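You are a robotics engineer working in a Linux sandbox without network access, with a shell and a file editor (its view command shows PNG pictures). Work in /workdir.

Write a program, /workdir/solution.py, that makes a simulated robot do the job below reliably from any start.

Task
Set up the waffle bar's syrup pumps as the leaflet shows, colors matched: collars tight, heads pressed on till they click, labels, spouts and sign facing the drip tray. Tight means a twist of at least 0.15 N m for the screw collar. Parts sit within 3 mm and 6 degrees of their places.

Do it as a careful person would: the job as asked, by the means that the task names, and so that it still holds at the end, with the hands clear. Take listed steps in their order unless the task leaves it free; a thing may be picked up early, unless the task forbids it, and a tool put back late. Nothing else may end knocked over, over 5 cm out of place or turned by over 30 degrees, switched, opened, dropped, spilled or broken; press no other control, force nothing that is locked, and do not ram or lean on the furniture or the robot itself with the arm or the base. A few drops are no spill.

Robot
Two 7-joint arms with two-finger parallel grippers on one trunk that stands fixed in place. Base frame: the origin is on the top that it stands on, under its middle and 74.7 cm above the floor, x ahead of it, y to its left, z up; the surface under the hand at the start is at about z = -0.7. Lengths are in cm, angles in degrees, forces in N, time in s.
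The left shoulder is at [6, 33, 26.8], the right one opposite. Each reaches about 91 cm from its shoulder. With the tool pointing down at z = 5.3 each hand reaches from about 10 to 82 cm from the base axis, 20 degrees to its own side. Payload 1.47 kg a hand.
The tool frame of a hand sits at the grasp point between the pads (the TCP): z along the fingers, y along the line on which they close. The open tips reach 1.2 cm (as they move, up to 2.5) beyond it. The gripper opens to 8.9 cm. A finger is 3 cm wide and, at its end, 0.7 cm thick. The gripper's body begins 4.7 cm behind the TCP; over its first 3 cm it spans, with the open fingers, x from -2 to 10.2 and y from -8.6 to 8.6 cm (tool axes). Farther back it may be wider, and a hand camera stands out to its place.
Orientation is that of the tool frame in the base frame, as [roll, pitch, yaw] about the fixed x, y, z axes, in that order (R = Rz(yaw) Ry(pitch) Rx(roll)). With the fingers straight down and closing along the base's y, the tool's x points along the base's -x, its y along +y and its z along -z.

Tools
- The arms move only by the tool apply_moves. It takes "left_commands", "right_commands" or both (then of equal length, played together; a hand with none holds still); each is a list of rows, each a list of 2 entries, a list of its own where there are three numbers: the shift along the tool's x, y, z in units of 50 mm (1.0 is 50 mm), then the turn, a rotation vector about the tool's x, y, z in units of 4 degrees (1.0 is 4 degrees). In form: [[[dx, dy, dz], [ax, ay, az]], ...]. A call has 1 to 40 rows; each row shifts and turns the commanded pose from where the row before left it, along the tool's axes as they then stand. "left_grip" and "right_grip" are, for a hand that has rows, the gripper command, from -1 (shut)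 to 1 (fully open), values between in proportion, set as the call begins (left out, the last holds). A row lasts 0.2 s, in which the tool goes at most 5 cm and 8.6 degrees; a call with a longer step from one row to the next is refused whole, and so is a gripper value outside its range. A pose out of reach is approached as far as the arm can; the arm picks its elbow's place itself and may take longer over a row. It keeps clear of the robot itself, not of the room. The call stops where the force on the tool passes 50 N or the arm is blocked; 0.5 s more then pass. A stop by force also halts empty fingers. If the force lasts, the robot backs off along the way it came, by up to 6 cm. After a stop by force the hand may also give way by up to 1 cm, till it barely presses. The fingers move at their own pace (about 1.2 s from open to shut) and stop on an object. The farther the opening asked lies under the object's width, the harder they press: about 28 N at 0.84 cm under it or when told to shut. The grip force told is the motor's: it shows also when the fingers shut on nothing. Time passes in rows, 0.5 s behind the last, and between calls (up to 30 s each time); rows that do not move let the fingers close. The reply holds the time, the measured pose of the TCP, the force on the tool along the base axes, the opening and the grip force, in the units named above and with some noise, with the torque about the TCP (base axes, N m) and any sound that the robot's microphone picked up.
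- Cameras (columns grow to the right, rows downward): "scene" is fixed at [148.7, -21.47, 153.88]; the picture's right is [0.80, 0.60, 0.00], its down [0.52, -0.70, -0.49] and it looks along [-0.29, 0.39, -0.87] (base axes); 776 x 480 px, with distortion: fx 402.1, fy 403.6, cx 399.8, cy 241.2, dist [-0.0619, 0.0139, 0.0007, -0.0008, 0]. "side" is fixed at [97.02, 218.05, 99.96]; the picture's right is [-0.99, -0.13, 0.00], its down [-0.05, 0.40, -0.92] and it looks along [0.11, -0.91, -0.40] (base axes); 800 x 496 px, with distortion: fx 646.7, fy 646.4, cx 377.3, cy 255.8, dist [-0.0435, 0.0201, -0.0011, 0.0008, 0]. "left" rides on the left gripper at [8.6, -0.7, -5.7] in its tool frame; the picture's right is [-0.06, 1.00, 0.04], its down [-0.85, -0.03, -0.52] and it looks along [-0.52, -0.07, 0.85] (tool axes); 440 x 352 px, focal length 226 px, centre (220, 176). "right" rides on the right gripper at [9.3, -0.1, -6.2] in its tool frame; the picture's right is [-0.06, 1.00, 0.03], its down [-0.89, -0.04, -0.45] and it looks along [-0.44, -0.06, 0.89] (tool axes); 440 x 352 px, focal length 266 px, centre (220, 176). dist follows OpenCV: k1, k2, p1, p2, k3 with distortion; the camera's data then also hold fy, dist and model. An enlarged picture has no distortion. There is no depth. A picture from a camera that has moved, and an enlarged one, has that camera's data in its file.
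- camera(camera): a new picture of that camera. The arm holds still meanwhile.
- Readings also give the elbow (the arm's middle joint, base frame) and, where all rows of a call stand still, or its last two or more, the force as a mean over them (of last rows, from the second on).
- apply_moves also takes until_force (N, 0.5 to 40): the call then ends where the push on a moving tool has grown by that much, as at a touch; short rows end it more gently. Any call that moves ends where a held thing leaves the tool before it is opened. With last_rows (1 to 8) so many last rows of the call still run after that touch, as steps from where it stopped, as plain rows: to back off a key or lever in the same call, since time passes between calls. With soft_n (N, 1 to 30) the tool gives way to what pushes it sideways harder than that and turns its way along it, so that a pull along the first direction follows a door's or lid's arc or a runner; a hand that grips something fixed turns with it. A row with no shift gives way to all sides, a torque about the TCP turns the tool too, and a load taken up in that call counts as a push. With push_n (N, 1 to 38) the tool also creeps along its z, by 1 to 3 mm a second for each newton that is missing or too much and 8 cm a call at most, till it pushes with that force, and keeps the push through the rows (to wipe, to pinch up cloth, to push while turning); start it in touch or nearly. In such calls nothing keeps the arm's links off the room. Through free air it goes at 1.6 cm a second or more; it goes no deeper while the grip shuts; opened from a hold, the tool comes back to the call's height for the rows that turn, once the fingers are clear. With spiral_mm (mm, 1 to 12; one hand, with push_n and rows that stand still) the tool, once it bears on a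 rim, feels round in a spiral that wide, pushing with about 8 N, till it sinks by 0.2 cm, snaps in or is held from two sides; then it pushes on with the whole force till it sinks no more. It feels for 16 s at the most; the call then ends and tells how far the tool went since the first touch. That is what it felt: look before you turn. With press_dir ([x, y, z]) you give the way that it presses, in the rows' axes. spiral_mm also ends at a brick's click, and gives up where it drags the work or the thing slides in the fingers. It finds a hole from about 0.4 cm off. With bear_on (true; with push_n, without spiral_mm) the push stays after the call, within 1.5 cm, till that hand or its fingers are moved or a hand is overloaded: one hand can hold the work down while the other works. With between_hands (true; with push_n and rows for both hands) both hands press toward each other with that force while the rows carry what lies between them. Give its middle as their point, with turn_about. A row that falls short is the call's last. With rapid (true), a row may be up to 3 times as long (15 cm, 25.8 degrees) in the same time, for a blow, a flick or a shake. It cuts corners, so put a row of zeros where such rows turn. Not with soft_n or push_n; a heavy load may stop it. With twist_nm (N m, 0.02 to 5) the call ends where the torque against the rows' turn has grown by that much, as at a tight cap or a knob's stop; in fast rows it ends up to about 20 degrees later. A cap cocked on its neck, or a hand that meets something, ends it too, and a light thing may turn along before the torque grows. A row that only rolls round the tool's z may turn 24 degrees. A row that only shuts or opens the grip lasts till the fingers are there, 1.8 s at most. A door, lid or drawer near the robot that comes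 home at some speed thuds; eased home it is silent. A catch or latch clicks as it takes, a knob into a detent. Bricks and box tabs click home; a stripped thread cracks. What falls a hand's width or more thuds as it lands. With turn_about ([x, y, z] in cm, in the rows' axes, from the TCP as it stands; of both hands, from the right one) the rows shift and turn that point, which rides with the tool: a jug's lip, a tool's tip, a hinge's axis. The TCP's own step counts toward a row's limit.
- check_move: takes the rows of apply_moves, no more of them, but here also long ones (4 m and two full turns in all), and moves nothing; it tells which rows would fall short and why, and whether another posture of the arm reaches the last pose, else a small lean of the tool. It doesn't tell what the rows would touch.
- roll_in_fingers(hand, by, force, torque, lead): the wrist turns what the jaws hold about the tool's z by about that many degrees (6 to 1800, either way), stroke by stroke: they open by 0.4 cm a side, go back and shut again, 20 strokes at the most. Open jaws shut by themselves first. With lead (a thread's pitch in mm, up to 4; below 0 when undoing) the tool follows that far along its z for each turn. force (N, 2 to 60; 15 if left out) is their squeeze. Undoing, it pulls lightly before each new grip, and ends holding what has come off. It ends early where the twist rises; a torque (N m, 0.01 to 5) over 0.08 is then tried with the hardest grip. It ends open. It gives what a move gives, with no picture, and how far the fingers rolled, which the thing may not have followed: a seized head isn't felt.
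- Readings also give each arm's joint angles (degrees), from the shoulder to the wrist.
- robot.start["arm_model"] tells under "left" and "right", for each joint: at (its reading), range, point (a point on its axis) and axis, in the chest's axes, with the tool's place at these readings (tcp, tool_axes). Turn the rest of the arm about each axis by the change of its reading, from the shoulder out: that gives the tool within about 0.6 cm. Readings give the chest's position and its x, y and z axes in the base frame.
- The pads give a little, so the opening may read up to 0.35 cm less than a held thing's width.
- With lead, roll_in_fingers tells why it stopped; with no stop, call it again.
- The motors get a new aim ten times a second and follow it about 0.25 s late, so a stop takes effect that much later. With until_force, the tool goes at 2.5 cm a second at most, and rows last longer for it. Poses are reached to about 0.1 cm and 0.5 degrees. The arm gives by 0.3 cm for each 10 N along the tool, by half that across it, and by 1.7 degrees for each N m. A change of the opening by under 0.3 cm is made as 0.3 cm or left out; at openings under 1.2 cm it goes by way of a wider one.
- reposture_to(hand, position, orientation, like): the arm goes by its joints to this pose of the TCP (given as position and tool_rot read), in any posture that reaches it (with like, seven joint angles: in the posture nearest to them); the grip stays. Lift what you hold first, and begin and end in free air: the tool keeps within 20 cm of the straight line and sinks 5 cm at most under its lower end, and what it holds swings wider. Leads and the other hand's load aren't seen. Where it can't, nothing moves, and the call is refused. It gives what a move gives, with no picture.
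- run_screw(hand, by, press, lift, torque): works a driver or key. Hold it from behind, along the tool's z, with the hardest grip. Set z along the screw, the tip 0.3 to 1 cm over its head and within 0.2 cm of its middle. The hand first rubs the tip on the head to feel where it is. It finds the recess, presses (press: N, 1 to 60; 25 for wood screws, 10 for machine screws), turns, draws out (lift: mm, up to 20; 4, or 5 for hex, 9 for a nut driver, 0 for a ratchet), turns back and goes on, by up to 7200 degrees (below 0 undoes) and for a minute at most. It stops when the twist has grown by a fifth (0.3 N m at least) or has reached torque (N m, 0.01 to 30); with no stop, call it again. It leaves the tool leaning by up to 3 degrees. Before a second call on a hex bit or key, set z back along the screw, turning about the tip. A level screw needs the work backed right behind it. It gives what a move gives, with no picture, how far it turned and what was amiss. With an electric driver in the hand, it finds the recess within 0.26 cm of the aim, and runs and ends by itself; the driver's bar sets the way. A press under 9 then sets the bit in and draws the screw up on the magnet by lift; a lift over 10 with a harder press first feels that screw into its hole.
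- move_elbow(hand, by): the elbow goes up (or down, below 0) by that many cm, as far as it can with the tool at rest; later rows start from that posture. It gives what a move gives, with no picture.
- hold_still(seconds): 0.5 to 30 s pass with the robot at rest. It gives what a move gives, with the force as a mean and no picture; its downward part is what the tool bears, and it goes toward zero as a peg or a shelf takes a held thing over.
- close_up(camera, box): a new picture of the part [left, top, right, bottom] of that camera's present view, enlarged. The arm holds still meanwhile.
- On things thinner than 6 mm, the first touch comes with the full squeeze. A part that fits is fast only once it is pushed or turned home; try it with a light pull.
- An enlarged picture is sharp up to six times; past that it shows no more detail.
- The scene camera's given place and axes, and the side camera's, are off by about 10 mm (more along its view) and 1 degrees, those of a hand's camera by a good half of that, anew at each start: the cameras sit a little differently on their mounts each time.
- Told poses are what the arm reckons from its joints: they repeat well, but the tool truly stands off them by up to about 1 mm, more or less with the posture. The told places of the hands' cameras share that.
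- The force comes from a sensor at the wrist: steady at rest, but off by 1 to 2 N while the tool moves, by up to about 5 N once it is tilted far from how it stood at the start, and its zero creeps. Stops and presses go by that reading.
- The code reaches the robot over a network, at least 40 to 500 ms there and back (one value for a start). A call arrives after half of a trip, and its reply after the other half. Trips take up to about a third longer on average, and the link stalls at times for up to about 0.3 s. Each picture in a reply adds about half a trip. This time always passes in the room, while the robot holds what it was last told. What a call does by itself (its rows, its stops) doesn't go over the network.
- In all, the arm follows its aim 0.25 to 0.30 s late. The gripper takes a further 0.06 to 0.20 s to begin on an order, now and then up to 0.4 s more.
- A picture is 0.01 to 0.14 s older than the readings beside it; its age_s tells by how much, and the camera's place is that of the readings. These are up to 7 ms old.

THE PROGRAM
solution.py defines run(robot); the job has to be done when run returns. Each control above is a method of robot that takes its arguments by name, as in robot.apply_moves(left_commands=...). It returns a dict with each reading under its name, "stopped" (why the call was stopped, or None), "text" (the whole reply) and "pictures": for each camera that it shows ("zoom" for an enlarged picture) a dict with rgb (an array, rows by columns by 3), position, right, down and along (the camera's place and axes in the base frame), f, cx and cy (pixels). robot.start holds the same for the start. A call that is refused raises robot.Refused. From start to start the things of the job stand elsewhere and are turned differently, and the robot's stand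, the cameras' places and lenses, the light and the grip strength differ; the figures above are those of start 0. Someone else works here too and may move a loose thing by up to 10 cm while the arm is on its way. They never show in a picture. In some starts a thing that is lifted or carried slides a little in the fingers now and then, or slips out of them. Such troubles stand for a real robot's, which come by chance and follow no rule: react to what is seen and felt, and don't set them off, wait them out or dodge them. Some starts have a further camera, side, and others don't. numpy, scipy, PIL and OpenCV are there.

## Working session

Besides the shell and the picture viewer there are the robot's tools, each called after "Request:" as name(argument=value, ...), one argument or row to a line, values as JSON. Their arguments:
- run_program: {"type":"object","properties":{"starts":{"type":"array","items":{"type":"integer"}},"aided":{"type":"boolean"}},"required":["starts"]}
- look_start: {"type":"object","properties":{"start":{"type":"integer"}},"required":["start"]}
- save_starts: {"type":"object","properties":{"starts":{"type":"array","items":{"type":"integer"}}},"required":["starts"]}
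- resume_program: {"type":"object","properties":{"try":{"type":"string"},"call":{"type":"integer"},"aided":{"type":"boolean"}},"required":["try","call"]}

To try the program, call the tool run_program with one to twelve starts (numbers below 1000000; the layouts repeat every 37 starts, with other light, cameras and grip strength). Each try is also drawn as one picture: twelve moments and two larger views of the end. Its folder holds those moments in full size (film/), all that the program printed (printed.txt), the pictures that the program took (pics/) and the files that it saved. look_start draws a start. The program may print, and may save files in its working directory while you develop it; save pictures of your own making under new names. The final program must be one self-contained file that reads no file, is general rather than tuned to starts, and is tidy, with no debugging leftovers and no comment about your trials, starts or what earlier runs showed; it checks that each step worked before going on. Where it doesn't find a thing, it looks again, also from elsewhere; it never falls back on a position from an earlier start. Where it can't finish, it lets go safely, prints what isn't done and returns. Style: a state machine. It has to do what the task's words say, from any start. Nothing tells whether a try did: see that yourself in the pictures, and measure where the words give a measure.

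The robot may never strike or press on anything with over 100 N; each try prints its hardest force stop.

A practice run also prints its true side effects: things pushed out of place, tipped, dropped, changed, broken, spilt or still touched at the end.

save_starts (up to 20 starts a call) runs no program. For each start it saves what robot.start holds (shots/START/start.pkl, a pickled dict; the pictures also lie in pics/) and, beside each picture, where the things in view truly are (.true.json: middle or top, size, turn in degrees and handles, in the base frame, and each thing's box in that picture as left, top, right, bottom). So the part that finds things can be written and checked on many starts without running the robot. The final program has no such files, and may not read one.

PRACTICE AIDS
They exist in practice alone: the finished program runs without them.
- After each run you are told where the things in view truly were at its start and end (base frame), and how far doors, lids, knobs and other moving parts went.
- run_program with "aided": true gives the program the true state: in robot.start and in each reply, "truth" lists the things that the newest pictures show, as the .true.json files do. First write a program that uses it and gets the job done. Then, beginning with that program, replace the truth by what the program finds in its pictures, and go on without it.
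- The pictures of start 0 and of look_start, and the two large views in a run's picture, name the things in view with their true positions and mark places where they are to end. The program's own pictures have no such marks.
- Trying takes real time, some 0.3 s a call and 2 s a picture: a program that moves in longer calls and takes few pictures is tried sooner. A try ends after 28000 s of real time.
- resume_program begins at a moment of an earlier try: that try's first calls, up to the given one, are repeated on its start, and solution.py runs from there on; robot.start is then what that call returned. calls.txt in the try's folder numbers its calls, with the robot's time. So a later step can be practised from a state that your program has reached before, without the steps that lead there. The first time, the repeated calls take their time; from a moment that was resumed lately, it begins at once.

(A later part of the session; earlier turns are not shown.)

```bash
cd /workdir && cat src/p6_move.py src/p7_plan.py
```

```text
# ------------------------------------------------------------------ moving

OPEN, CRUISE = 8.9, 11.5
PICTURE = np.array([440, 352])
STILL = [[0, 0, 0], [0, 0, 0]]
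RISES = (0, 4, 9, 15, 22)


class Obstacles:
    """The table, the board and the things to keep clear of."""

    def __init__(self, board, things):
        self.board, self.things = board, things
        self.cloud = np.vstack([carry(thing.pose, thing.shape.skin) for thing in things])
        self.tree = cKDTree(self.cloud)

    def room(self, shape, pose, most=2.0):
        """How far a shape stays from the things."""
        corners = carry(pose, shape.corners)
        near = self.cloud[((self.cloud > corners.min(0) - most) & (self.cloud < corners.max(0) + most)).all(1)]
        return shape.distance(carry(inverse(pose), near)).min(initial=most)

    def headroom(self, shape, pose):
        """How far a shape stays from the board and the table."""
        return over_floor(self.board, carry(pose, shape.corners)).min()

    def link_room(self, spines):
        """How far arms stay from everything; each is given by a chain of points along its links."""
        beads = np.stack([spines[:, k] * (1 - share) + spines[:, k + 1] * share
                          for k in range(3) for share in (0.25, 0.5, 0.75, 1)][1:])
        apart = np.minimum(self.tree.query(beads, distance_upper_bound=15)[0], beads[..., 2] - self.board[2, 3])
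        return apart.min(0) - LINK_RADIUS


def why_stopped(reply):
    return reply.get("stopped") or next((key for key in reply if "out of reach" in key), None)


class Arm:
    """One arm with its gripper and camera; both arms share the readings."""

    def __init__(self, robot, side, readings):
        self.robot, self.side, self.readings = robot, side, readings
        self.chain = Chain(readings["arm_model"][side], readings["chest position"], readings["chest axes"])
        self.shoulder, self.aim = self.chain.points[0], self.pose
        self.outward = np.sign(self.shoulder[1])
        picture = readings["pictures"][side]
        self.mount = inverse(self.pose) @ frame(picture["position"], picture["right"], picture["along"])
        self.focus, self.lens = picture["f"], Lens()
        self.held, self.hold, self.held_width, self.heard = None, None, 0.0, ""

    def reading(self, name):
        return np.array(self.readings[f"{self.side}_{name}"])

    @property
    def pose(self):
        T = shift(*self.reading("position"))
        T[:3, :3] = Rotation.from_euler("xyz", self.reading("tool_rot"), degrees=True).as_matrix()
        return T

    @property
    def width(self):
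        return float(self.reading("gripper_width"))

    def body(self):
        """The links and the gripper, as things."""
        spine = self.chain.forward(self.reading("joint angles")[None])[1][0, SPINE]
        links = Shape([("vague", rod(a, b, LINK_RADIUS)) for a, b in zip(spine, spine[1:])], [spine], grain=2.5)
        return [Thing("links", links, np.eye(4)), Thing("hand", hand(self.width), self.pose)]

    def call(self, control, aim=None, **arguments):
        """Calls the robot, keeping its readings, its commanded pose and its sounds; what is held has to stay held."""
        reply = getattr(self.robot, control)(**arguments)
        self.readings.update(reply)
        self.aim = self.pose if aim is None or why_stopped(reply) else aim
        self.heard += str(reply.get("heard") or "")
        if self.held:
            self.held.pose = self.pose @ self.hold
            if "left the tool" in str(why_stopped(reply)) or self.width < max(self.held_width - 1.1, self.held_width * 0.4):
                self.held = None
                raise Trouble("the part slipped out of the fingers")
        return reply

    def rows(self, rows, aim=None, **options):
        return why_stopped(self.call("apply_moves", aim, **{f"{self.side}_commands": rows}, **options))

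    def line(self, goal, step=2.0, **options):
        """Moves straight to a pose in rows of about this step; gives why it was stopped, if it was."""
        length, swing = gap(self.aim, goal)
        poses = [blend(self.aim, goal, share) for share in np.linspace(0, 1, int(max(length / step, swing / 6)) + 2)]
        for first in range(0, len(poses) - 1, 40):
            leg = poses[first:first + 41]
            rows = [[list((inverse(a) @ b)[:3, 3] / 5), list(turn_between(a, b) / 4)] for a, b in zip(leg, leg[1:])]
            stopped = self.rows(rows, leg[-1], **options)
            if stopped:
                return stopped
        return None

    def swing(self, goal, joints):
        """Moves to a pose by the joints; gives why it was stopped, if it was."""
        return why_stopped(self.call("reposture_to", goal, hand=self.side, position=list(goal[:3, 3]), like=list(joints),
                                     orientation=list(Rotation.from_matrix(goal[:3, :3]).as_euler("xyz", degrees=True))))

    def grip(self, width):
        self.rows([STILL], self.aim, **{f"{self.side}_grip": float(np.clip(2 * width / OPEN - 1, -1, 1))})

    def bodies(self, pose):
        return [(hand(self.width), pose)] + ([(self.held.shape, pose @ self.hold)] if self.held else [])

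    def room(self, obstacles, pose):
        """How far the gripper and what it holds would stay from the things."""
        return min(obstacles.room(*body) for body in self.bodies(pose))

    def height(self, obstacles, pose):
        """How far the gripper and what it holds would stay over the board."""
        return min(carry(at, shape.corners)[:, 2].min() for shape, at in self.bodies(pose)) - obstacles.board[2, 3]

    def can_swing(self, obstacles, start, end):
        """Whether the joints can go straight from one posture to another, high over all that may lie about."""
        poses, points, _ = self.chain.forward(np.linspace(start, end, int(np.abs((end - start) * [3, 3, 2, 3, 2, 2, 1]).max() / 10) + 2))
        return (obstacles.link_room(points[:, SPINE]).min() > 0
                and all(self.height(obstacles, pose) > CRUISE - 1.2 for pose in poses)
                and all(self.room(obstacles, pose) > 1.2 for pose in poses))

    def routes(self, goal, obstacles):
        """Ways to a pose, the shortest first: the poses and postures to swing through between rising and sinking."""
        ends = [shift(z=max(CRUISE - self.height(obstacles, pose), 0) + rise) @ pose for pose in (self.aim, goal) for rise in RISES]
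        bends = [shift(x, y * self.outward, 36) @ turn(spin * Z) @ DOWN for x, y in ((48, 30), (54, 5)) for spin in (180, 90, -90)]
        poses, count = ends + bends, len(RISES)
        joints, reached, _ = self.chain.solve(poses)
        joints[:count, 6] += 360 * np.round((self.reading("joint angles")[6] - joints[:count, 6]) / 360)
        if not reached[0]:
            joints[0], reached[0] = self.reading("joint angles"), True
        usable = [k for k, pose in enumerate(poses) if reached[k] and self.room(obstacles, pose) > 1.2]
        pairs = sorted(((a, b) for a in usable for b in usable if a < count <= b < 2 * count), key=sum)
        free = functools.lru_cache(maxsize=None)(lambda a, b: self.can_swing(obstacles, joints[a], joints[b]))
        for way in pairs + [(a, bend, b) for a, b in pairs for bend in usable if bend >= 2 * count]:
            if all(map(free, way, way[1:])):
                yield [(poses[k], joints[k]) for k in way]

    def travel(self, goal, obstacles):
        """Goes to a pose: straight up, over by the joints, and gently down."""
        for (top, _), *swings in itertools.islice(self.routes(goal, obstacles), 3):
            stopped = gap(top, self.aim)[0] > 0.3 and self.line(top)
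            try:
                for pose, joints in swings:
                    stopped = stopped or self.swing(pose, joints)
            except self.robot.Refused:
                continue
            stopped = stopped or gap(goal, self.aim)[0] > 0.01 and self.line(goal, 0.5, until_force=10)
            if stopped:
                raise Trouble(f"the {self.side} arm did not get there: {stopped}")
            return
        raise NoWay(f"the {self.side} arm has no free way")

    def facing(self, eye):
        """The tool's pose that puts the camera at this pose."""
        return eye @ inverse(self.mount)

    def shoot(self, points=None):
        """A view from the hand's camera, enlarged on these points."""
        low, high = np.zeros(2), PICTURE
        if points is not None:
            seen = carry(inverse(self.pose @ self.mount @ self.lens.offset), points)
            pixels = np.clip(PICTURE / 2 + self.focus * seen[:, :2] / np.maximum(seen[:, 2:], 1), 0, PICTURE)
            half = PICTURE / 2 * max(np.max(np.ptp(pixels, axis=0) / PICTURE), 0.25)
            middle = np.clip((pixels.min(0) + pixels.max(0)) / 2, half, PICTURE - half)
            low, high = middle - half, middle + half
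        picture = self.call("close_up", self.aim, camera=self.side, box=[round(float(v), 2) for v in (*low, *high)])["pictures"]["zoom"]
        return View(picture, self.lens, self.mount, self.width)


# ------------------------------------------------------------------ planning

class Grasp:
    """A way to hold a part: the tool's pose in the part's frame, the width between the pads, and how poor a hold it is."""

    def __init__(self, pose, width, cost):
        self.pose, self.width, self.cost = pose, width, cost


def pinches(tips, width, tilt=0, cost=0.0, spins=(0, 180), about=np.eye(4)):
    """Grasps that close along y with the fingertips at a point, come from above tilted toward x, and are spun about z."""
    tool = shift(*tips) @ turn(tilt * Y) @ DOWN @ shift(z=-reach_of_tips(width))
    return [Grasp(turn(spin * Z) @ about @ tool @ turn(flip * Z), width, cost) for spin in spins for flip in (0, 180)]


def tilted_pinches(middle, width, depths, tilts, spins, about=np.eye(4)):
    """Pinches round a point at several tilts and depths; the deep ones along the part's axis are the best."""
    return [grasp for tilt in tilts for k, depth in enumerate(depths)
            for grasp in pinches(middle - depth * turn(tilt * Y)[:3, 2], width, tilt,
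                                 min(abs(tilt), 180 - abs(tilt)) / 15 + 0.7 * k, spins, about)]


ALL_ROUND = range(0, 360, 15)
ACROSS = turn(90 * Z)
GRASPS = {
    "tray": [g for x in (0, 1, -1, 2, -2, 3.5, -3.5) for g in pinches((x, 2.56, 0.8), 0.29, cost=abs(x))],
    "grate": [g for x in (0, 1, -1, 2, -2, 3, -3, 4.5, -4.5) for g in pinches((x, 0, 0.7), 5.4, cost=abs(x) / 2, spins=[0])],
    "crock": tilted_pinches(5.4 * Z, 5.4, (1.0, 0.3), (0, 15, 30, 45, 60), (0, 90, 180, 270)),
    "barrel": [g for tilt in (0, 20, 35, 45, 55, 65, 75) for k, x in enumerate((-0.4, -0.2, 0.0) if tilt else [0])
               for g in pinches((x, 0, 7.1 + 1.35 * np.sin(np.radians(tilt))), 1.4, tilt, 0.8 * k, ALL_ROUND)],
    "collar": tilted_pinches(0.8 * Z, 3.73, (0.45, 0.2), (0, 20, 45, 70), ALL_ROUND),
    "head": tilted_pinches(1.95 * Z, 2.78, (1.0, 0.5), (0, 20, -20, 45, -45, 70), [0], ACROSS)
            + [g for side in (20, -20) for g in pinches(0.95 * Z, 2.78, cost=1.5, spins=[90 + side])],
    "sign": tilted_pinches(8.5 * Z, 0.8, (1.8, 0.8), (0, 20, 45), (0, 180))
            + tilted_pinches(7.5 * Z, 5.6, (-0.3, -0.8, -1.1), (45, 60), (0, 180), ACROSS),
}
PASSES = {
    "tray": [g for x in (5, -5, 7, -7) for g in pinches((x, 0, 0.4), 5.4, cost=abs(x), spins=[0]) + pinches((x, 0, 1.2), 5.4, 180, abs(x), [0])],
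    "grate": [g for x in (3, -3, 6, -6) for g in pinches((x, 0, 0.4), 5.4, cost=abs(x), spins=[0]) + pinches((x, 0, 1.1), 5.4, 180, abs(x), [0])],
    "crock": tilted_pinches(1.8 * Z, 5.4, (1.0, 0.3), (90, 120, 150, 180), (0, 90, 180, 270)),
    "barrel": tilted_pinches(4.6 * Z, 1.6, (0.5, 0.2), (90, 110, 135), ALL_ROUND),
    "collar": tilted_pinches(0.8 * Z, 3.73, (0.4, 0.1), (90, 110, 135, 160, 180), ALL_ROUND),
    "head": tilted_pinches(0.6 * Z, 1.85, (0.5, 0.1), (160, 180), ALL_ROUND)
            + tilted_pinches(-0.2 * Z, 1.85, (0.6, 0.3), (90, 115, 140), ALL_ROUND),
}
MEETING = shift(48, 0, 40)
NOTHING = (np.inf, None, None)


def cheaper(one, other):
    return other if other[0] < one[0] else one


def strain(arm, poses, obstacles):
    """How awkward these tool poses are for an arm: endless where it can't take them."""
    joints, reached, spines = arm.chain.solve(poses)
    room = obstacles.link_room(spines)
    lean = angle(np.array(poses)[:, :3, 2], -Z)
    cost = ((lean / 45) ** 2 + 2 * ramp(np.abs(joints[:, 6]), 140, 170) + 2 * ramp(joints[:, 3], 55, 36)
            + 2 * ramp(joints[:, 3], 160, 175) + 3 * ramp(room, 4, 0) + 2 * ramp(np.abs(joints[:, 4]), 70, 140))
    return np.where(reached & (room > 0) & (np.abs(joints[:, 6]) < 168) & (np.abs(joints[:, 5]) > 12), cost, np.inf)


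def strain_up_to(rise, arm, poses, obstacles):
    """The worse strain of these poses and of those so far over them."""
    return strain(arm, poses + [shift(z=rise) @ pose for pose in poses], obstacles).reshape(2, -1).max(0)


def squeeze(obstacles, pose, width, way):
    """How tight a fit it is all along the way to open round something of this width, and how wide to open."""
    best = (np.inf, width + 1)
    if obstacles.headroom(hand(width), pose) > 0.15:
        for play, cost in ((2.2, 0.0), (1.4, 0.4), (0.7, 1.5)):
            if cost < best[0]:
                room = min([obstacles.room(hand(width), pose)] + [obstacles.room(hand(width + play), step @ pose) for step in way])
                best = min(best, (cost + 3 * ramp(room, 0.6, 0.0) if room > 0 else np.inf, width + play))
    return best


def back_along(pose):
    return [shift(*-distance * pose[:3, 2]) for distance in (0, 1.5, 3.5)]


def plan_place(arm, hold, width, place, obstacles):
    """The cost, the part's spin and the opening of the best way to set a held part at its place."""
    fitting, best = place.fitting, NOTHING
    tools = [place.seat @ shift(z=fitting.drop) @ turn(spin * Z) @ inverse(hold) for spin in fitting.spins]
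    if angle(tools[0][:3, 2], -Z) < 88:
        costs = strain_up_to(fitting.entry + 6, arm, tools, obstacles)
        for i in np.argsort(costs):
            if costs[i] < best[0]:
                tight, opening = squeeze(obstacles, tools[i], width, back_along(tools[i]))
                best = cheaper(best, (costs[i] + tight, fitting.spins[i], opening))
    return best


def plan_meeting(giver, taker, hold, width, place, obstacles):
    """The cost, the part's pose and the taker's grasp of a way to hand a part over so that it can be set at its place."""
    givers = Obstacles(np.eye(4), [Thing("hand", hand(width + play, whole), inverse(hold)) for play, whole in ((0, False), (1.2, True))])
    takes = (take for take in sorted(GRASPS[place.name], key=lambda grasp: grasp.cost)
             if angle(take.pose[:3, 2], hold[2, :3]) > 80
             and all(givers.room(hand(take.width + play), take.pose) > 0.2 for play in (0, 1.4)))
    turns = [turn(yaw * Z) @ frame((0, 0, 0), X, taker.outward * Y) @ turn((spin + 7) * Z) for yaw in (-25, 0, 25) for spin in range(0, 360, 30)]
    for take in itertools.islice(takes, 4):
        rest = take.cost + plan_place(taker, inverse(take.pose), take.width, place, obstacles)[0]
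        if rest < np.inf:
            poses = [MEETING @ each @ inverse(frame(take.pose[:3, 3], hold[1, :3] + 0.1 * hold[0, :3], hold[2, :3] - take.pose[:3, 2])) for each in turns]
            costs = (strain(giver, [pose @ inverse(hold) for pose in poses], obstacles)
                     + strain(taker, [pose @ take.pose for pose in poses], obstacles))
            if costs.min() < np.inf:
                return rest + costs.min() / 10, poses[costs.argmin()], take
    return NOTHING


def plan_pick(arm, part, grasps, obstacles, failed, then):
    """The cost, the grasp and the opening of the best way to pick up a part, unlike the tool poses that failed.

    then(grasp) tells what the rest costs.
    """
    grasps = [grasp for grasp in grasps if angle((part.pose @ grasp.pose)[:3, 2], -Z) < 66
              and obstacles.headroom(hand(grasp.width), part.pose @ grasp.pose) > 0.15]
    tools, picks, best = [part.pose @ grasp.pose for grasp in grasps], [], NOTHING
    if not grasps:
        return best
    costs = strain_up_to(CRUISE, arm, tools, obstacles)
    costs += [grasp.cost + abs(angle(tool[:3, 1], Z) - 90) / 15 for grasp, tool in zip(grasps, tools)]
    costs += [3 * sum(gap(tool, miss)[0] < 1 and abs(tool[:3, 1] @ miss[:3, 1]) > 0.9 for miss in failed) for tool in tools]
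    for i in np.argsort(costs)[:np.isfinite(costs).sum()]:
        if len(picks) < 24:
            tight, opening = squeeze(obstacles, tools[i], grasps[i].width, back_along(tools[i]) + [shift(z=2), shift(z=5)])
            picks += [(costs[i] + tight, grasps[i], opening)] * bool(tight < np.inf)
    for cost, grasp, opening in sorted(picks, key=lambda pick: pick[0]):
        if cost < best[0]:
            best = cheaper(best, (cost + then(grasp), grasp, opening))
    return best


def eye_at(target, bearing, height, distance):
    """A camera that looks at a target along a bearing, from so many degrees above it."""
    return shift(*target) @ turn(bearing * Z) @ turn((height - 90) * Y) @ frame(distance * Z, Y, -Z)


def plan_looks(arm, points, distance, obstacles, screens, earlier, front):
    """Tool poses from which the camera sees these points past the screens, and from another side than in the earlier views."""
    target = (points.min(0) + points.max(0)) / 2
    eyes = [eye_at(target, bearing, height, distance + more)
            for bearing in range(0, 360, 20) for height in (42, 54, 66, 80) for more in (0, 3, 9)]
    tools = [arm.facing(eye) for eye in eyes]
    places = np.array(eyes)[:, :3, 3] - target
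    costs = 0.5 * strain(arm, tools, obstacles) + np.linalg.norm(places, axis=1) / 7 + 1.5 * ramp(angle(places, Z), 45, 10)
    costs += [gap(arm.aim, tool)[1] / 150 for tool in tools]
    costs += sum(5 * ramp(angle(places, view.pose[:3, 3] - target), 65, 0) for view in earlier)
    if front is not None:
        costs += angle(places, front) / 12
    best = [(np.inf, None)] * 4
    for i in np.argsort(costs):
        if costs[i] < best[-1][0] and arm.height(obstacles, tools[i]) > CRUISE and arm.room(obstacles, tools[i]) > 1.9:
            hidden = 1 - in_sight(points, eyes[i][:3, 3], screens, 0.0).mean()
            best = sorted(best + [(costs[i] + 6 * hidden, tools[i])], key=lambda way: way[0])[:-1]
    return [tool for _, tool in best if tool is not None]
```

```bash
cd /workdir && sed -n 1,300p src/p8_job.py
```

```text
# ------------------------------------------------------------------ the workplace

class Fitting:
    """How a part goes home.

    Its seat is so high over the board. It may touch from the entry above that, is in once it is no higher than snug,
    may be let drop by a little, and may be turned by any of the spins.
    """

    def __init__(self, height, entry, snug, drop=0.0, spins=(0,)):
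        self.height, self.entry, self.snug, self.drop, self.spins = height, entry, snug, drop, spins


FITTINGS = {"tray": Fitting(0.7, 0.7, 0.42, spins=(0, 180)),
            "grate": Fitting(1.9, 0.6, 0.52, drop=0.45, spins=(0, 180)),
            "crock": Fitting(1.2, 2.6, 0.6),
            "barrel": Fitting(3.6, 6.6, 0.6, spins=ALL_ROUND),
            "collar": Fitting(9.3, 4.5, 1.0, spins=ALL_ROUND),
            "head": Fitting(12.35, 1.45, 1.15),
            "sign": Fitting(1.8, 2.0, 0.6)}
STOCK = [("sign", None, 1), ("grate", None, 1), ("tray", None, 1),
         *((name, colour, 1) for name in ("crock", "head") for colour in COLOURS), ("collar", None, 3), ("barrel", None, 3)]
TABLE = np.array([(18, -66), (82, 70)])
SURVEY = [(38, 46, 42, -8, 80), (48, 22, 32, -90, 60), (70, 6, 30, 180, 55), (60, 14, 42, 180, 85),
          (58, 42, 42, 180, 80), (46, 42, 42, 180, 80), (40, -2, 32, 0, 72), (38, 22, 42, 8, 80)]
SURE, TRIES, TWIST = 0.15, 7, 0.25


class Place:
    """Where in the caddy one part has to end, and the place that it sits on."""

    def __init__(self, name, caddy, spot, colour=None, base=None):
        self.name, self.caddy, self.base, self.fitting = name, caddy, base, FITTINGS[name]
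        self.title, self.colour = f"{colour} pump's {name}" if colour else name, None if KINDS[name].paint else colour
        self.spot = shift(*spot, self.fitting.height)
        self.part, self.secured, self.done, self.tries, self.failed = None, False, False, 0, []

    @property
    def seat(self):
        seat = self.caddy.pose @ self.spot
        if self.base and self.base.done:
            seat[:2, 3] = carry(self.base.part.pose, self.base.part.shape.corners[:, 2].max() * Z)[:2]
        return seat

    def misfit(self):
        """How far the part is off this place: sideways, up or down, and turned."""
        shape, pose, seat = self.part.shape, self.part.pose, self.seat
        turned = angle(pose[:3, 2], Z)
        if self.fitting.spins is not ALL_ROUND:
            turned = min(gap(seat @ turn(spin * Z), pose)[1] for spin in self.fitting.spins)
        return (np.linalg.norm((self.part.middle - carry(seat, shape.middle))[:2]),
                np.abs(carry(pose, shape.corners) - carry(seat, shape.corners))[:, 2].max(), turned)

    def holds(self, proud=0.35):
        """Whether the part sits here, no higher than this."""
        return bool(np.all(np.array(self.misfit()) < (0.45, proud, 5.5)))


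def surroundings(thing, margin):
    """Points that enclose a thing with a margin."""
    corners = carry(thing.pose, thing.shape.corners)
    return np.vstack([corners + margin * way for way in (X, -X, Y, -Y)])


def sprinkle(thing):
    """A few points all over a thing."""
    return carry(thing.pose, thing.shape.skin[::len(thing.shape.skin) // 50])


class Workplace:
    """The arms and what is known to stand on the table, with the means to get about and to look."""

    def __init__(self, robot):
        readings = dict(robot.start)
        self.robot, self.arms = robot, [Arm(robot, side, readings) for side in ("right", "left")]
        self.arm, self.board, self.caddy = self.arms[0], shift(42, 0, 0) @ turn(90 * Z), None
        self.things, self.ghosts, self.places, self.views = [], [], [], []

    def other(self, arm):
        return self.arms[arm is self.arms[0]]

    def besides(self, *left_out, arms=True):
        """The known things but for these, the arms' pedestals, and the other arm."""
        return ([thing for thing in self.things if thing not in left_out] + (self.other(self.arm).body() if arms else [])
                + [Thing("pedestal", PEDESTAL, shift(*arm.shoulder)) for arm in self.arms])

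    def obstacles(self, *left_out, arms=True):
        return Obstacles(self.board, self.besides(self.arm.held, *left_out, arms=arms))

    def travel(self, *poses):
        """Goes to the first of these poses that there is a way to."""
        for pose in poses:
            with contextlib.suppress(NoWay):
                return self.arm.travel(pose, self.obstacles())
        raise NoWay(f"the {self.arm.side} arm has no free way")

    def park(self):
        rests = [shift(36, 58 * self.arm.outward, z) @ turn(spin * Z) @ DOWN for z in (30, 40) for spin in (-90, 90)]
        if min(gap(self.arm.aim, rest)[0] for rest in rests) > 3:
            self.travel(*sorted(rests, key=lambda rest: sum(gap(self.arm.aim, rest))))

    def use(self, arm):
        """Goes on with this arm, with the other one out of its way."""
        self.arm = self.other(arm)
        self.park()
        self.arm = arm

    def nearer(self, point):
        return self.arms[int(point[1] > -4 * self.arm.outward)]

    def look(self, points, framed, distance, earlier=(), front=None, subject=None):
        """A view of some points from a new side, enlarged to what is framed."""
        if not self.arm.held and self.arm.width < OPEN - 0.5:
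            self.arm.line(shift(z=max(CRUISE - self.arm.height(self.obstacles(), self.arm.aim), 0)) @ self.arm.aim)
            self.arm.grip(OPEN)
        self.travel(*plan_looks(self.arm, points, distance, self.obstacles(), self.besides(subject, self.arm.held), earlier, front))
        return self.arm.shoot(framed)

    def look_at(self, thing, earlier, front=None):
        return self.look(sprinkle(thing), surroundings(thing, 4), 19 + 0.6 * thing.shape.radius, earlier, front, thing)

    def look_round(self, spot):
        """Three wide views of the table round a spot."""
        views = []
        while len(views) < 3:
            views.append(self.look(box((-8, 0, 8), (-8, 0, 8), [self.board[2, 3] + 2]) + [*spot, 0], None, 27, views))
        return views

    def tour(self, offset):
        """Views of the whole table, from both hands."""
        views = []
        for arm in self.arms:
            self.use(arm)
            for x, y, z, bearing, height in SURVEY:
                with contextlib.suppress(NoWay):
                    self.travel(arm.facing(eye_at((x, (y + offset) * arm.outward, z), (bearing + 2 * offset) * arm.outward, height, 0)))
                    if arm.width < OPEN - 0.5:
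                        arm.grip(OPEN)
                    views.append(arm.shoot())
        return views

    def calibrate(self, views):
        """Finds the caddy, and sets the cameras' places right by it and their colours by the board."""
        lenses, best = [arm.lens for arm in self.arms], NOTHING
        for lens in lenses:
            lens.reset()
        for _, pose in distinct(search("caddy", None, views, [], self.board, TABLE))[:4]:
            for lens in lenses:
                lens.reset()
            for reach in (3, 1.5, 1, 0.5):
                pose, share = fit(CADDY, pose, views, reach=reach, slack=(3, 3, 2, 0.01, 0.01, 5), lenses=lenses)
            best = cheaper(best, (1 - share, pose, [lens.offset for lens in lenses]))
        if best[0] > 0.58:
            raise Trouble("the caddy was not found")
        self.board, self.caddy = best[1], Thing("caddy", CADDY, best[1])
        self.things = [self.caddy, Thing("holders", HOLDERS, self.board)]
        wood = carry(self.board, box(range(-37, 43, 2), range(-27, 5, 2), [0]))
        for lens, offset in zip(lenses, best[2]):
            lens.offset = offset
            colours = np.vstack([view.colours(wood[view.shows(wood, self.things)]) for view in views if view.lens is lens])
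            lens.cast = np.float32(np.median(colours, 0) - np.log([225, 200, 150]))

    def lacking(self):
        """The sorts of parts of which some are not known, and how many."""
        known = [(thing.name, thing.colour) for thing in self.things]
        return [(name, colour, count - known.count((name, colour))) for name, colour, count in STOCK
                if known.count((name, colour)) < count]

    def note(self, name, colour, count, views, area, guesses=()):
        """Adds the likeliest things of a sort in these views to the known ones."""
        found = [(score * 0.6 ** sum(np.linalg.norm(ghost.middle - thing.middle) < 2.5 for ghost in self.ghosts if ghost.name == name), thing)
                 for score, pose in search(name, colour, views, self.things, self.board, area, guesses)
                 for thing in [Thing(name, KINDS[name].shape, pose, colour, score < 1.3 * SURE)]]
        for score, thing in sorted(found, key=lambda each: -each[0]):
            alike = [known for known in self.things if known.name == name]
            if count and score > 0.5 * SURE and outside(alike, sprinkle(thing), 0.3).mean() > 0.75:
                self.things.append(thing)
                count -= 1

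    def note_lacking(self, views, area):
        """Adds the parts that are lacking, as far as these views show them in their holders or in the area."""
        racks = {"barrel": [self.board @ shift(*tube) @ shift(z=0.3) for tube in TUBES], "sign": [self.board @ shift(*STAND)]}
        for name, colour, count in self.lacking():
            self.note(name, colour, count, views, area, racks.get(name, ()))

    def refine(self, part, views):
        """Fits a part to these views; one that nearly stands upright does so."""
        others, corners = self.besides(part), part.shape.corners
        pose, _ = fit(part.shape, part.pose, views, others, 0.4)
        upright = frame((0, 0, 0), pose[:3, 0], Z)
        upright = placed(upright, carry(pose, part.shape.middle) - carry(upright, part.shape.middle))
        if part.shape.stray(pose, upright) < 0.14 + part.shape.radius / 120:
            pose, _ = fit(part.shape, upright, views, others, 0.3, (1, 1, 1, 0.01, 0.01, 15))
            lift = over_floor(self.board, carry(pose, corners)).min()
            pose = shift(z=-lift * (abs(lift) < 0.3)) @ pose
        part.pose = pose

    def examine(self, part, sure):
        """Looks closely at a part from several sides; one that isn't there is forgotten."""
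        self.use(self.nearer(part.middle))
        for _ in range(2):
            self.views = views = []
            while len(views) < 3:
                views.append(self.look_at(part, views))
            spot, reach = part.middle, part.shape.radius + 1
            score, pose = search(part.name, part.colour, views, self.besides(part), self.board,
                                 [spot[:2] - reach, spot[:2] + reach], [part.pose])[0]
            if score < sure:
                break
            part.pose, part.doubtful = pose, False
            if np.linalg.norm(part.middle - spot) < 2.5:
                self.refine(part, views)
                return True
        self.things.remove(part)
        self.ghosts.append(part)
        return False

    def follow_caddy(self, views, area=None):
        """Keeps track of the caddy, which may slide, and of what sits in it."""
        caddy, others = self.caddy, self.besides(self.caddy)
        if sum(len(view.outline(CADDY, caddy.pose, others)) for view in views) < 60:
            return
        poses = [caddy.pose] if area is None else [pose for _, pose in distinct(search("caddy", None, views, others, self.board, area, [caddy.pose]))[:4]]
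        pose, share = max((fit(CADDY, shift(z=self.board[2, 3] - pose[2, 3]) @ pose, views, others, 0.8, (1, 1, 0.001, 0.01, 0.01, 3))
                           for pose in poses), key=lambda each: each[1])
        if share < 0.25:
            raise Trouble("the caddy is not where it was")
        if np.any(np.array(gap(pose, caddy.pose)) > (0.18, 0.8)):
            move = pose @ inverse(caddy.pose)
            for thing in [caddy] + [place.part for place in self.places if place.done]:
                thing.pose = move @ thing.pose

    def review_hold(self):
        """Looks whether the part has slid in the fingers, and how."""
        arm, part = self.arm, self.arm.held
        view = arm.shoot(surroundings(part, 1.5))
        tool, tips = view.fingers.pose, shift(z=reach_of_tips(arm.width) - 0.6)
        _, unmoved = fit(part.shape, tool @ arm.hold, [view], (), 0.2, (0.02, 0.02, 0.02, 0.2, 0.3, 0.3), tool)
        slides = [tips @ shift(x, 0, z) @ turn(tilt * Y) @ inverse(tips) for x in (0, -0.6, 0.6) for z in (0, 0.5) for tilt in (0, -10, 10)]
        pose, share = max((fit(part.shape, tool @ slide @ arm.hold, [view], (), 0.6, (0.2, 0.02, 0.2, 0.2, 4, 2), tool) for slide in slides),
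                          key=lambda each: each[1])
        slid = share > 1.15 * unmoved + 0.03 and part.shape.stray(pose, tool @ arm.hold) > 0.15
        if slid:
            part.pose, arm.hold = pose, inverse(tool) @ pose
        return slid


# ------------------------------------------------------------------ the job

class Job(Workplace):
    """The state machine: each state is a method that gives the next one."""

    def __init__(self, robot):
        super().__init__(robot)
        self.place, self.grasp, self.opening, self.lie, self.goal = None, None, OPEN, None, None
        self.setbacks = self.tours = self.inspections = 0

    def run(self):
        state = self.survey
        while state:
            try:
                state = state()
            except (Trouble, self.robot.Refused, ValueError, LookupError) as trouble:
                print(f"{self.place.title if self.place else 'survey'}: {trouble}")
                self.setbacks += 1
                if self.place:
                    self.place.tries += 1
                state = None if state == self.finish else self.finish if self.setbacks > 45 else self.recover
        missing = [place.title for place in self.places if not place.done] if self.places else ["everything"]
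        print(f"Not done: {', '.join(missing)}." if missing else "The syrup pumps are set up.")

    def next_tour(self):
        self.tours += 1
        return self.tour((9, 0, 5, -6)[self.tours % 4])

    def survey(self):
        """Finds the caddy, the leaflet behind it and the parts."""
        views = self.next_tour()
        self.calibrate(views)
        behind = [self.board @ shift(x, y, -0.8) @ turn(spin * Z) for x in range(-10, 11, 4) for y in (17, 20, 23, 26) for spin in (-6, 0, 6)]
        self.note("leaflet", None, 1, views, None, behind)
        self.note("sign", None, 1, views, None, [self.board @ shift(*STAND)])
        self.note_lacking(views, TABLE)
        return self.read_labels

    def read_labels(self):
        """Reads which colour belongs in which pocket, and lists the places in the leaflet's order."""
        caddy, views, lead = self.caddy, [], 0.0
        patches = [box(x + np.linspace(-2.6, 2.6, 12), [-4.02], (2.1, 2.5, 2.9)) for x in POCKETS]
        points = carry(caddy.pose, np.vstack(patches))
        while lead < 0.2:
            if len(views) > 3:
                raise Trouble("the caddy's labels can't be read")
            views.append(self.look(points, points, 24, views, -caddy.pose[:3, 1]))
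            shares = [{colour: wears(colour, caddy.pose, patch, views, self.besides(caddy)) or 0 for colour in COLOURS} for patch in patches]
            *_, (second, _), (first, order) = sorted((sum(share[colour] for share, colour in zip(shares, order)), order)
                                                     for order in itertools.permutations(COLOURS))
            lead = first - second
```

```bash
cd /workdir && sed -n 301,600p src/p8_job.py
```

```text
        tray = Place("tray", caddy, RECESS)
        self.places, row = [tray, Place("grate", caddy, RECESS, None, tray)], [None] * 3
        for name in ("crock", "barrel", "collar", "head"):
            row = [Place(name, caddy, (x, 0), colour, base) for x, colour, base in zip(POCKETS, order, row)]
            self.places += row
        self.places.append(Place("sign", caddy, SLOT))
        return self.take_stock

    def take_stock(self):
        """Looks closely at the doubtful parts, and for the lacking ones, since they may be in the way."""
        for part in sorted(self.things, key=lambda thing: -thing.middle[1]):
            if part.doubtful and part.name in FITTINGS:
                part.doubtful = False
                self.examine(part, SURE)
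        return self.seek if self.lacking() and self.tours < 3 else self.choose

    def seek(self):
        """Looks over the whole table again for the lacking parts."""
        self.note_lacking(self.next_tour(), TABLE)
        return self.take_stock

    def choose(self):
        """Takes the next place of the leaflet's present step, and a part for it."""
        waiting = [place for place in self.places if not place.done]
        if not waiting:
            return self.inspect if self.inspections < 2 else self.finish
        self.place = place = min((each for each in waiting if each.name == waiting[0].name), key=lambda each: each.tries // 3)
        if place.tries > TRIES + 1:
            return self.finish
        taken = [each.part for each in self.places]
        loose = [thing for thing in self.things if (thing.name, thing.colour) == (place.name, place.colour) and thing not in taken]
        place.part = place.part or max(loose, key=lambda thing: thing.middle[2], default=None)
        place.tries += not place.part
        return self.locate if place.part else self.seek

    def locate(self):
        """Sees exactly how the part lies."""
        place, part = self.place, self.place.part
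        if not self.examine(part, SURE * 0.9 ** place.tries):
            return self.trace
        while part.name in MARKS:
            pose = marked_way(part, self.views, self.besides(part))
            if pose is not None:
                part.pose = pose
                break
            if len(self.views) > 5:
                raise Trouble("the part's front can't be seen")
            self.views.append(self.look_at(part, self.views))
        if part.name in ("collar", "head") and place.holds(place.fitting.snug) and not (place.secured and place.holds()):
            return self.tighten if part.name == "collar" else self.press
        place.done = place.holds()
        return self.choose if place.done else self.plan

    def trace(self):
        """Looks for a part round where it last was."""
        place, spot = self.place, np.clip(self.place.part.middle[:2], *TABLE)
        place.part, place.secured = None, False
        self.note(place.name, place.colour, 1, self.look_round(spot), np.clip([spot - 16, spot + 16], *TABLE))
        raise Trouble("the part is not where it was")

    def plan(self):
        """Chooses the arm and the grasp: one that can set the part in, or else one that can hand it to the other arm."""
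        place, part = self.place, self.place.part
        if place.fitting.spins is ALL_ROUND:
            part.pose = frame(part.pose[:3, 3], Z + 0.01 * X, part.pose[:3, 2])
        obstacles = self.obstacles(part, arms=False)
        for direct, arm in itertools.product((True, False), (self.arm, self.other(self.arm))):
            onward = functools.partial(plan_place, arm) if direct else functools.partial(plan_meeting, arm, self.other(arm))
            cost, self.grasp, self.opening = plan_pick(arm, part, GRASPS[part.name] + PASSES.get(part.name, []) * (not direct), obstacles,
                                                       place.failed, lambda grasp: onward(inverse(grasp.pose), grasp.width, place, obstacles)[0])
            if cost < np.inf:
                self.use(arm)
                return self.pick
        self.opening = OPEN
        raise Trouble("there is no way to grasp the part")

    def pick(self):
        """Makes sure that the part is still there, grasps it and lifts it."""
        arm, part, grasp = self.arm, self.place.part, self.grasp
        hover = grasp.pose @ shift(z=min(carry(inverse(grasp.pose), part.shape.corners)[:, 2].min(), 0) - 4)
        arm.grip(max(self.opening, 5))
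        self.place.failed.append(part.pose @ grasp.pose)
        self.travel(part.pose @ hover)
        view = arm.shoot(surroundings(part, 2))
        pose, share = fit(part.shape, part.pose, [view], self.besides(part), 0.6, (0.5, 0.5, 0.03, 0.5, 0.5, 3))
        if share < 0.18 or gap(pose, part.pose)[0] > 0.45:
            self.place.failed.pop()
            raise Trouble("the part is not where it was")
        if view.lens is self.views[0].lens:
            self.refine(part, self.views + [view])
        else:
            part.pose = pose
        self.lie, self.place.secured = part.pose, False
        self.seize(hover)
        self.place.failed.pop()
        if arm.line(shift(z=3.5) @ arm.aim, 0.5, until_force=20):
            arm.line(shift(z=-gap(arm.pose, self.lie @ grasp.pose)[0]) @ arm.aim, 0.5, until_force=20)
            self.let_go()
            raise Trouble("the part is caught")
        return self.carry_over

    def seize(self, hover):
        """Moves in on the part from a pose beside it and shuts the fingers on it."""
        arm, part, grasp = self.arm, self.place.part, self.grasp
        goal = part.pose @ grasp.pose
        arm.grip(self.opening)
        arm.line(part.pose @ hover)
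        if arm.line(goal, 0.3, until_force=5):
            if gap(arm.pose, goal)[0] > 0.3:
                raise Trouble("the fingers met something")
            arm.line(arm.aim @ shift(z=-0.15))
        arm.grip(0)
        if abs(arm.width - grasp.width) > min(0.3, 0.6 * grasp.width):
            raise Trouble("the fingers did not get the part")
        arm.held, arm.held_width = part, arm.width
        arm.hold = shift(*(inverse(arm.pose) @ goal)[:3, 3] * (1, 0, 1)) @ inverse(grasp.pose)

    def carry_over(self):
        """Brings the part over its place and lines it up by the hand's camera."""
        arm, place, self.arm.heard = self.arm, self.place, ""
        self.review_hold()
        for _ in range(4):
            cost, spin, opening = plan_place(arm, arm.hold, arm.held_width, place, self.obstacles())
            if cost == np.inf:
                return self.hand_over
            over = turn(spin * Z) @ shift(z=place.fitting.entry + 1.5)
            self.travel(place.seat @ over @ inverse(arm.hold))
            self.follow_caddy([arm.shoot()])
            if not self.review_hold():
                break
        self.goal, self.opening = place.seat @ turn(spin * Z), opening
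        arm.line(shift(z=place.fitting.entry + 0.7) @ self.goal @ inverse(arm.hold), 0.3, until_force=5)
        return self.insert

    def hand_over(self):
        """Passes the part to the other hand, which takes it so that it can be set in."""
        giver, taker, part = self.arm, self.other(self.arm), self.place.part
        cost, pose, self.grasp = plan_meeting(giver, taker, giver.hold, giver.held_width, self.place, self.obstacles(arms=False))
        if cost == np.inf:
            return self.put_down
        self.travel(pose @ inverse(giver.hold))
        self.review_hold()
        self.arm, self.opening, hover = taker, self.grasp.width + 1.4, self.grasp.pose @ shift(z=-7)
        taker.grip(OPEN)
        self.travel(part.pose @ hover)
        view = taker.shoot(surroundings(part, 2))
        part.pose, share = fit(part.shape, part.pose, [view], self.besides(part), 0.6, (0.2, 0.2, 0.05, 0.3, 0.3, 2), taker.pose)
        giver.rows([STILL], giver.aim)
        self.seize(hover)
        giver.held, self.lie = None, self.place.seat
        giver.grip(giver.width + 1.2)
        giver.line(giver.aim @ shift(z=-8), 1.0)
        self.use(taker)
        return self.carry_over

    def put_down(self):
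        """Lays the held part on a free spot of the board, to be grasped anew."""
        arm, obstacles = self.arm, self.obstacles()
        tool, self.opening = self.lie @ inverse(arm.hold), arm.held_width + 1.2
        self.place.tries += 1
        spots = carry(self.board, box(range(-32, 40, 3), range(-22, 3, 3), [tool[2, 3] - self.board[2, 3] + 1 - arm.height(obstacles, tool)]))
        tools = [placed(tool, spot) for spot in spots]
        costs = strain(arm, tools, obstacles) + [gap(each, tool)[0] / 20 + 9 * ramp(arm.room(obstacles, each), 2, 1) for each in tools]
        self.travel(*(tools[i] for i in np.argsort(costs)[:5]))
        self.set_free()
        return self.choose

    def set_free(self):
        """Lowers the held part until it bears, and lets go."""
        self.arm.line(shift(z=-0.6 - self.arm.height(self.obstacles(), self.arm.aim)) @ self.arm.aim, 0.2, until_force=4)
        self.let_go()

    def let_go(self):
        """Opens the fingers and draws them back."""
        arm = self.arm
        arm.held = None
        arm.grip(max(self.opening, arm.width + 0.6))
        arm.line(arm.aim @ shift(z=-5), 1.0)

    def above_seat(self):
        return self.arm.held.pose[2, 3] - self.goal[2, 3]

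    def insert(self):
        """Lowers the part into its place, feeling for the opening where it lands on the rim."""
        arm, place = self.arm, self.place
        arm.line(shift(z=-0.5) @ self.goal @ inverse(arm.hold), 0.12, until_force=4)
        if self.above_seat() > place.fitting.snug:
            arm.rows([STILL] * 4, push_n=10, spiral_mm=4, press_dir=list(-arm.pose[2, :3]))
        if self.above_seat() > place.fitting.snug:
            raise Trouble("the part does not go in")
        pose = place.part.pose
        if place.name == "head":
            arm.line(shift(z=-1.6) @ arm.aim, 0.05, until_force=18)
        self.let_go()
        place.part.pose = placed(self.goal, (*pose[:2, 3], self.goal[2, 3]))
        return {"collar": self.tighten, "head": self.press}.get(place.name, self.check)

    def over_pump(self, tips, width):
        """The easiest pose with the tool straight down on the part's axis and its fingertips so high over the seat."""
        spot = shift(*self.place.part.pose[:2, 3], self.place.seat[2, 3] + tips + reach_of_tips(width))
        tools = [spot @ turn(spin * Z) @ DOWN for spin in ALL_ROUND]
        return tools[np.argmin(strain(self.arm, tools, self.obstacles()) + [gap(tool, self.arm.aim)[1] / 90 for tool in tools])]

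    def tighten(self):
        """Screws the collar down until the twist rises; one that came tight too soon is undone first."""
        arm, place = self.arm, self.place
        tool, self.opening = self.over_pump(0.95, 3.73), 5.5
        arm.grip(self.opening)
        self.travel(shift(z=5) @ tool)
        if arm.line(tool, 0.4, until_force=5):
            raise Trouble("the fingers met something")
        for by in [-360] * place.secured + [540] * 3:
            reply = arm.call("roll_in_fingers", hand=arm.side, by=by, force=15, torque=TWIST if by > 0 else 3 * TWIST, lead=3 * np.sign(by))
            place.secured = by > 0 and "rose to the torque" in str(why_stopped(reply))
            if place.secured:
                break
        self.let_go()
        if not place.secured:
            raise Trouble("the collar does not come tight")
        return self.check

    def press(self):
        """Presses on the head with the shut fingertips until it clicks."""
        arm, place = self.arm, self.place
        if "snap" not in arm.heard:
            tool = self.over_pump(2.3, 0)
            arm.grip(0)
            self.travel(shift(z=3) @ tool)
            arm.line(tool, 0.15, until_force=4)
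            for step, force in ((0.05, 30), (0.05, 40), (0.1, 40)):
                if "snap" not in arm.heard:
                    arm.line(shift(z=-1.9) @ arm.aim, step, until_force=force)
            arm.line(shift(z=5) @ tool, 1.0)
        place.secured, arm.heard = "snap" in arm.heard or place.tries > 1, ""
        if not place.secured:
            raise Trouble("the head does not click")
        return self.check

    def check(self):
        """Looks whether the part sits at its place."""
        place, part, views, wide = self.place, self.place.part, [], []
        while len(views) < 2:
            views.append(self.look_at(part, views, None if views else -self.caddy.pose[:3, 1]))
            wide.append(self.arm.shoot())
        self.follow_caddy(wide)
        others = self.besides(part)
        score, part.pose = search(part.name, part.colour, views, others, self.board, None, [part.pose, placed(part.pose, place.seat[:3, 3])])[0]
        self.refine(part, views)
        marked = marked_way(part, views, others) if part.name in MARKS else None
        if score < 0.5 * SURE or not place.holds() or marked is not None and gap(marked, part.pose)[1] > 45:
            raise Trouble("the part does not sit right")
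        place.done = True
        return self.choose

    def inspect(self):
        """Looks once more whether all parts still sit at their places."""
        self.inspections += 1
        points, views = np.vstack([sprinkle(place.part)[::10] for place in self.places]), []
        for side in (-1, 0, 1):
            views.append(self.look(points, points, 28, views, self.caddy.pose[:3, :3] @ (side, -1, 1)))
        self.follow_caddy(views)
        for place in self.places:
            pose, share = fit(place.part.shape, place.part.pose, views, self.besides(place.part), 0.6, (0.2, 0.2, 0.2, 1, 1, 5))
            hidden = place.name in ("tray", "barrel")
            place.done = hidden or share > 0.15 and place.part.shape.stray(pose, place.part.pose) < 0.5
        return self.finish if all(place.done for place in self.places) else self.choose

    def recover(self):
        """Gets clear after a setback."""
        if not self.places:
            return self.survey if self.setbacks < 4 else self.finish
        arm = self.arm
        if not arm.held and arm.room(self.obstacles(), arm.pose) < 1.2:
            self.let_go()
        if self.other(arm).held:
            self.use(self.other(arm))
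            return self.put_down
        if not arm.held:
            return self.choose
        spot = self.caddy.middle[:2]
        if self.place.tries % 2 and self.place.tries < TRIES:
            self.follow_caddy(self.look_round(spot), np.clip([spot - 26, spot + 26], *TABLE))
            return self.carry_over
        return self.put_down

    def finish(self):
        """Lets go of what is held and takes both hands out of the way."""
        for self.arm in (self.arm, self.other(self.arm)):
            if self.arm.held:
                self.set_free()
            self.park()


def run(robot):
    Job(robot).run()
```

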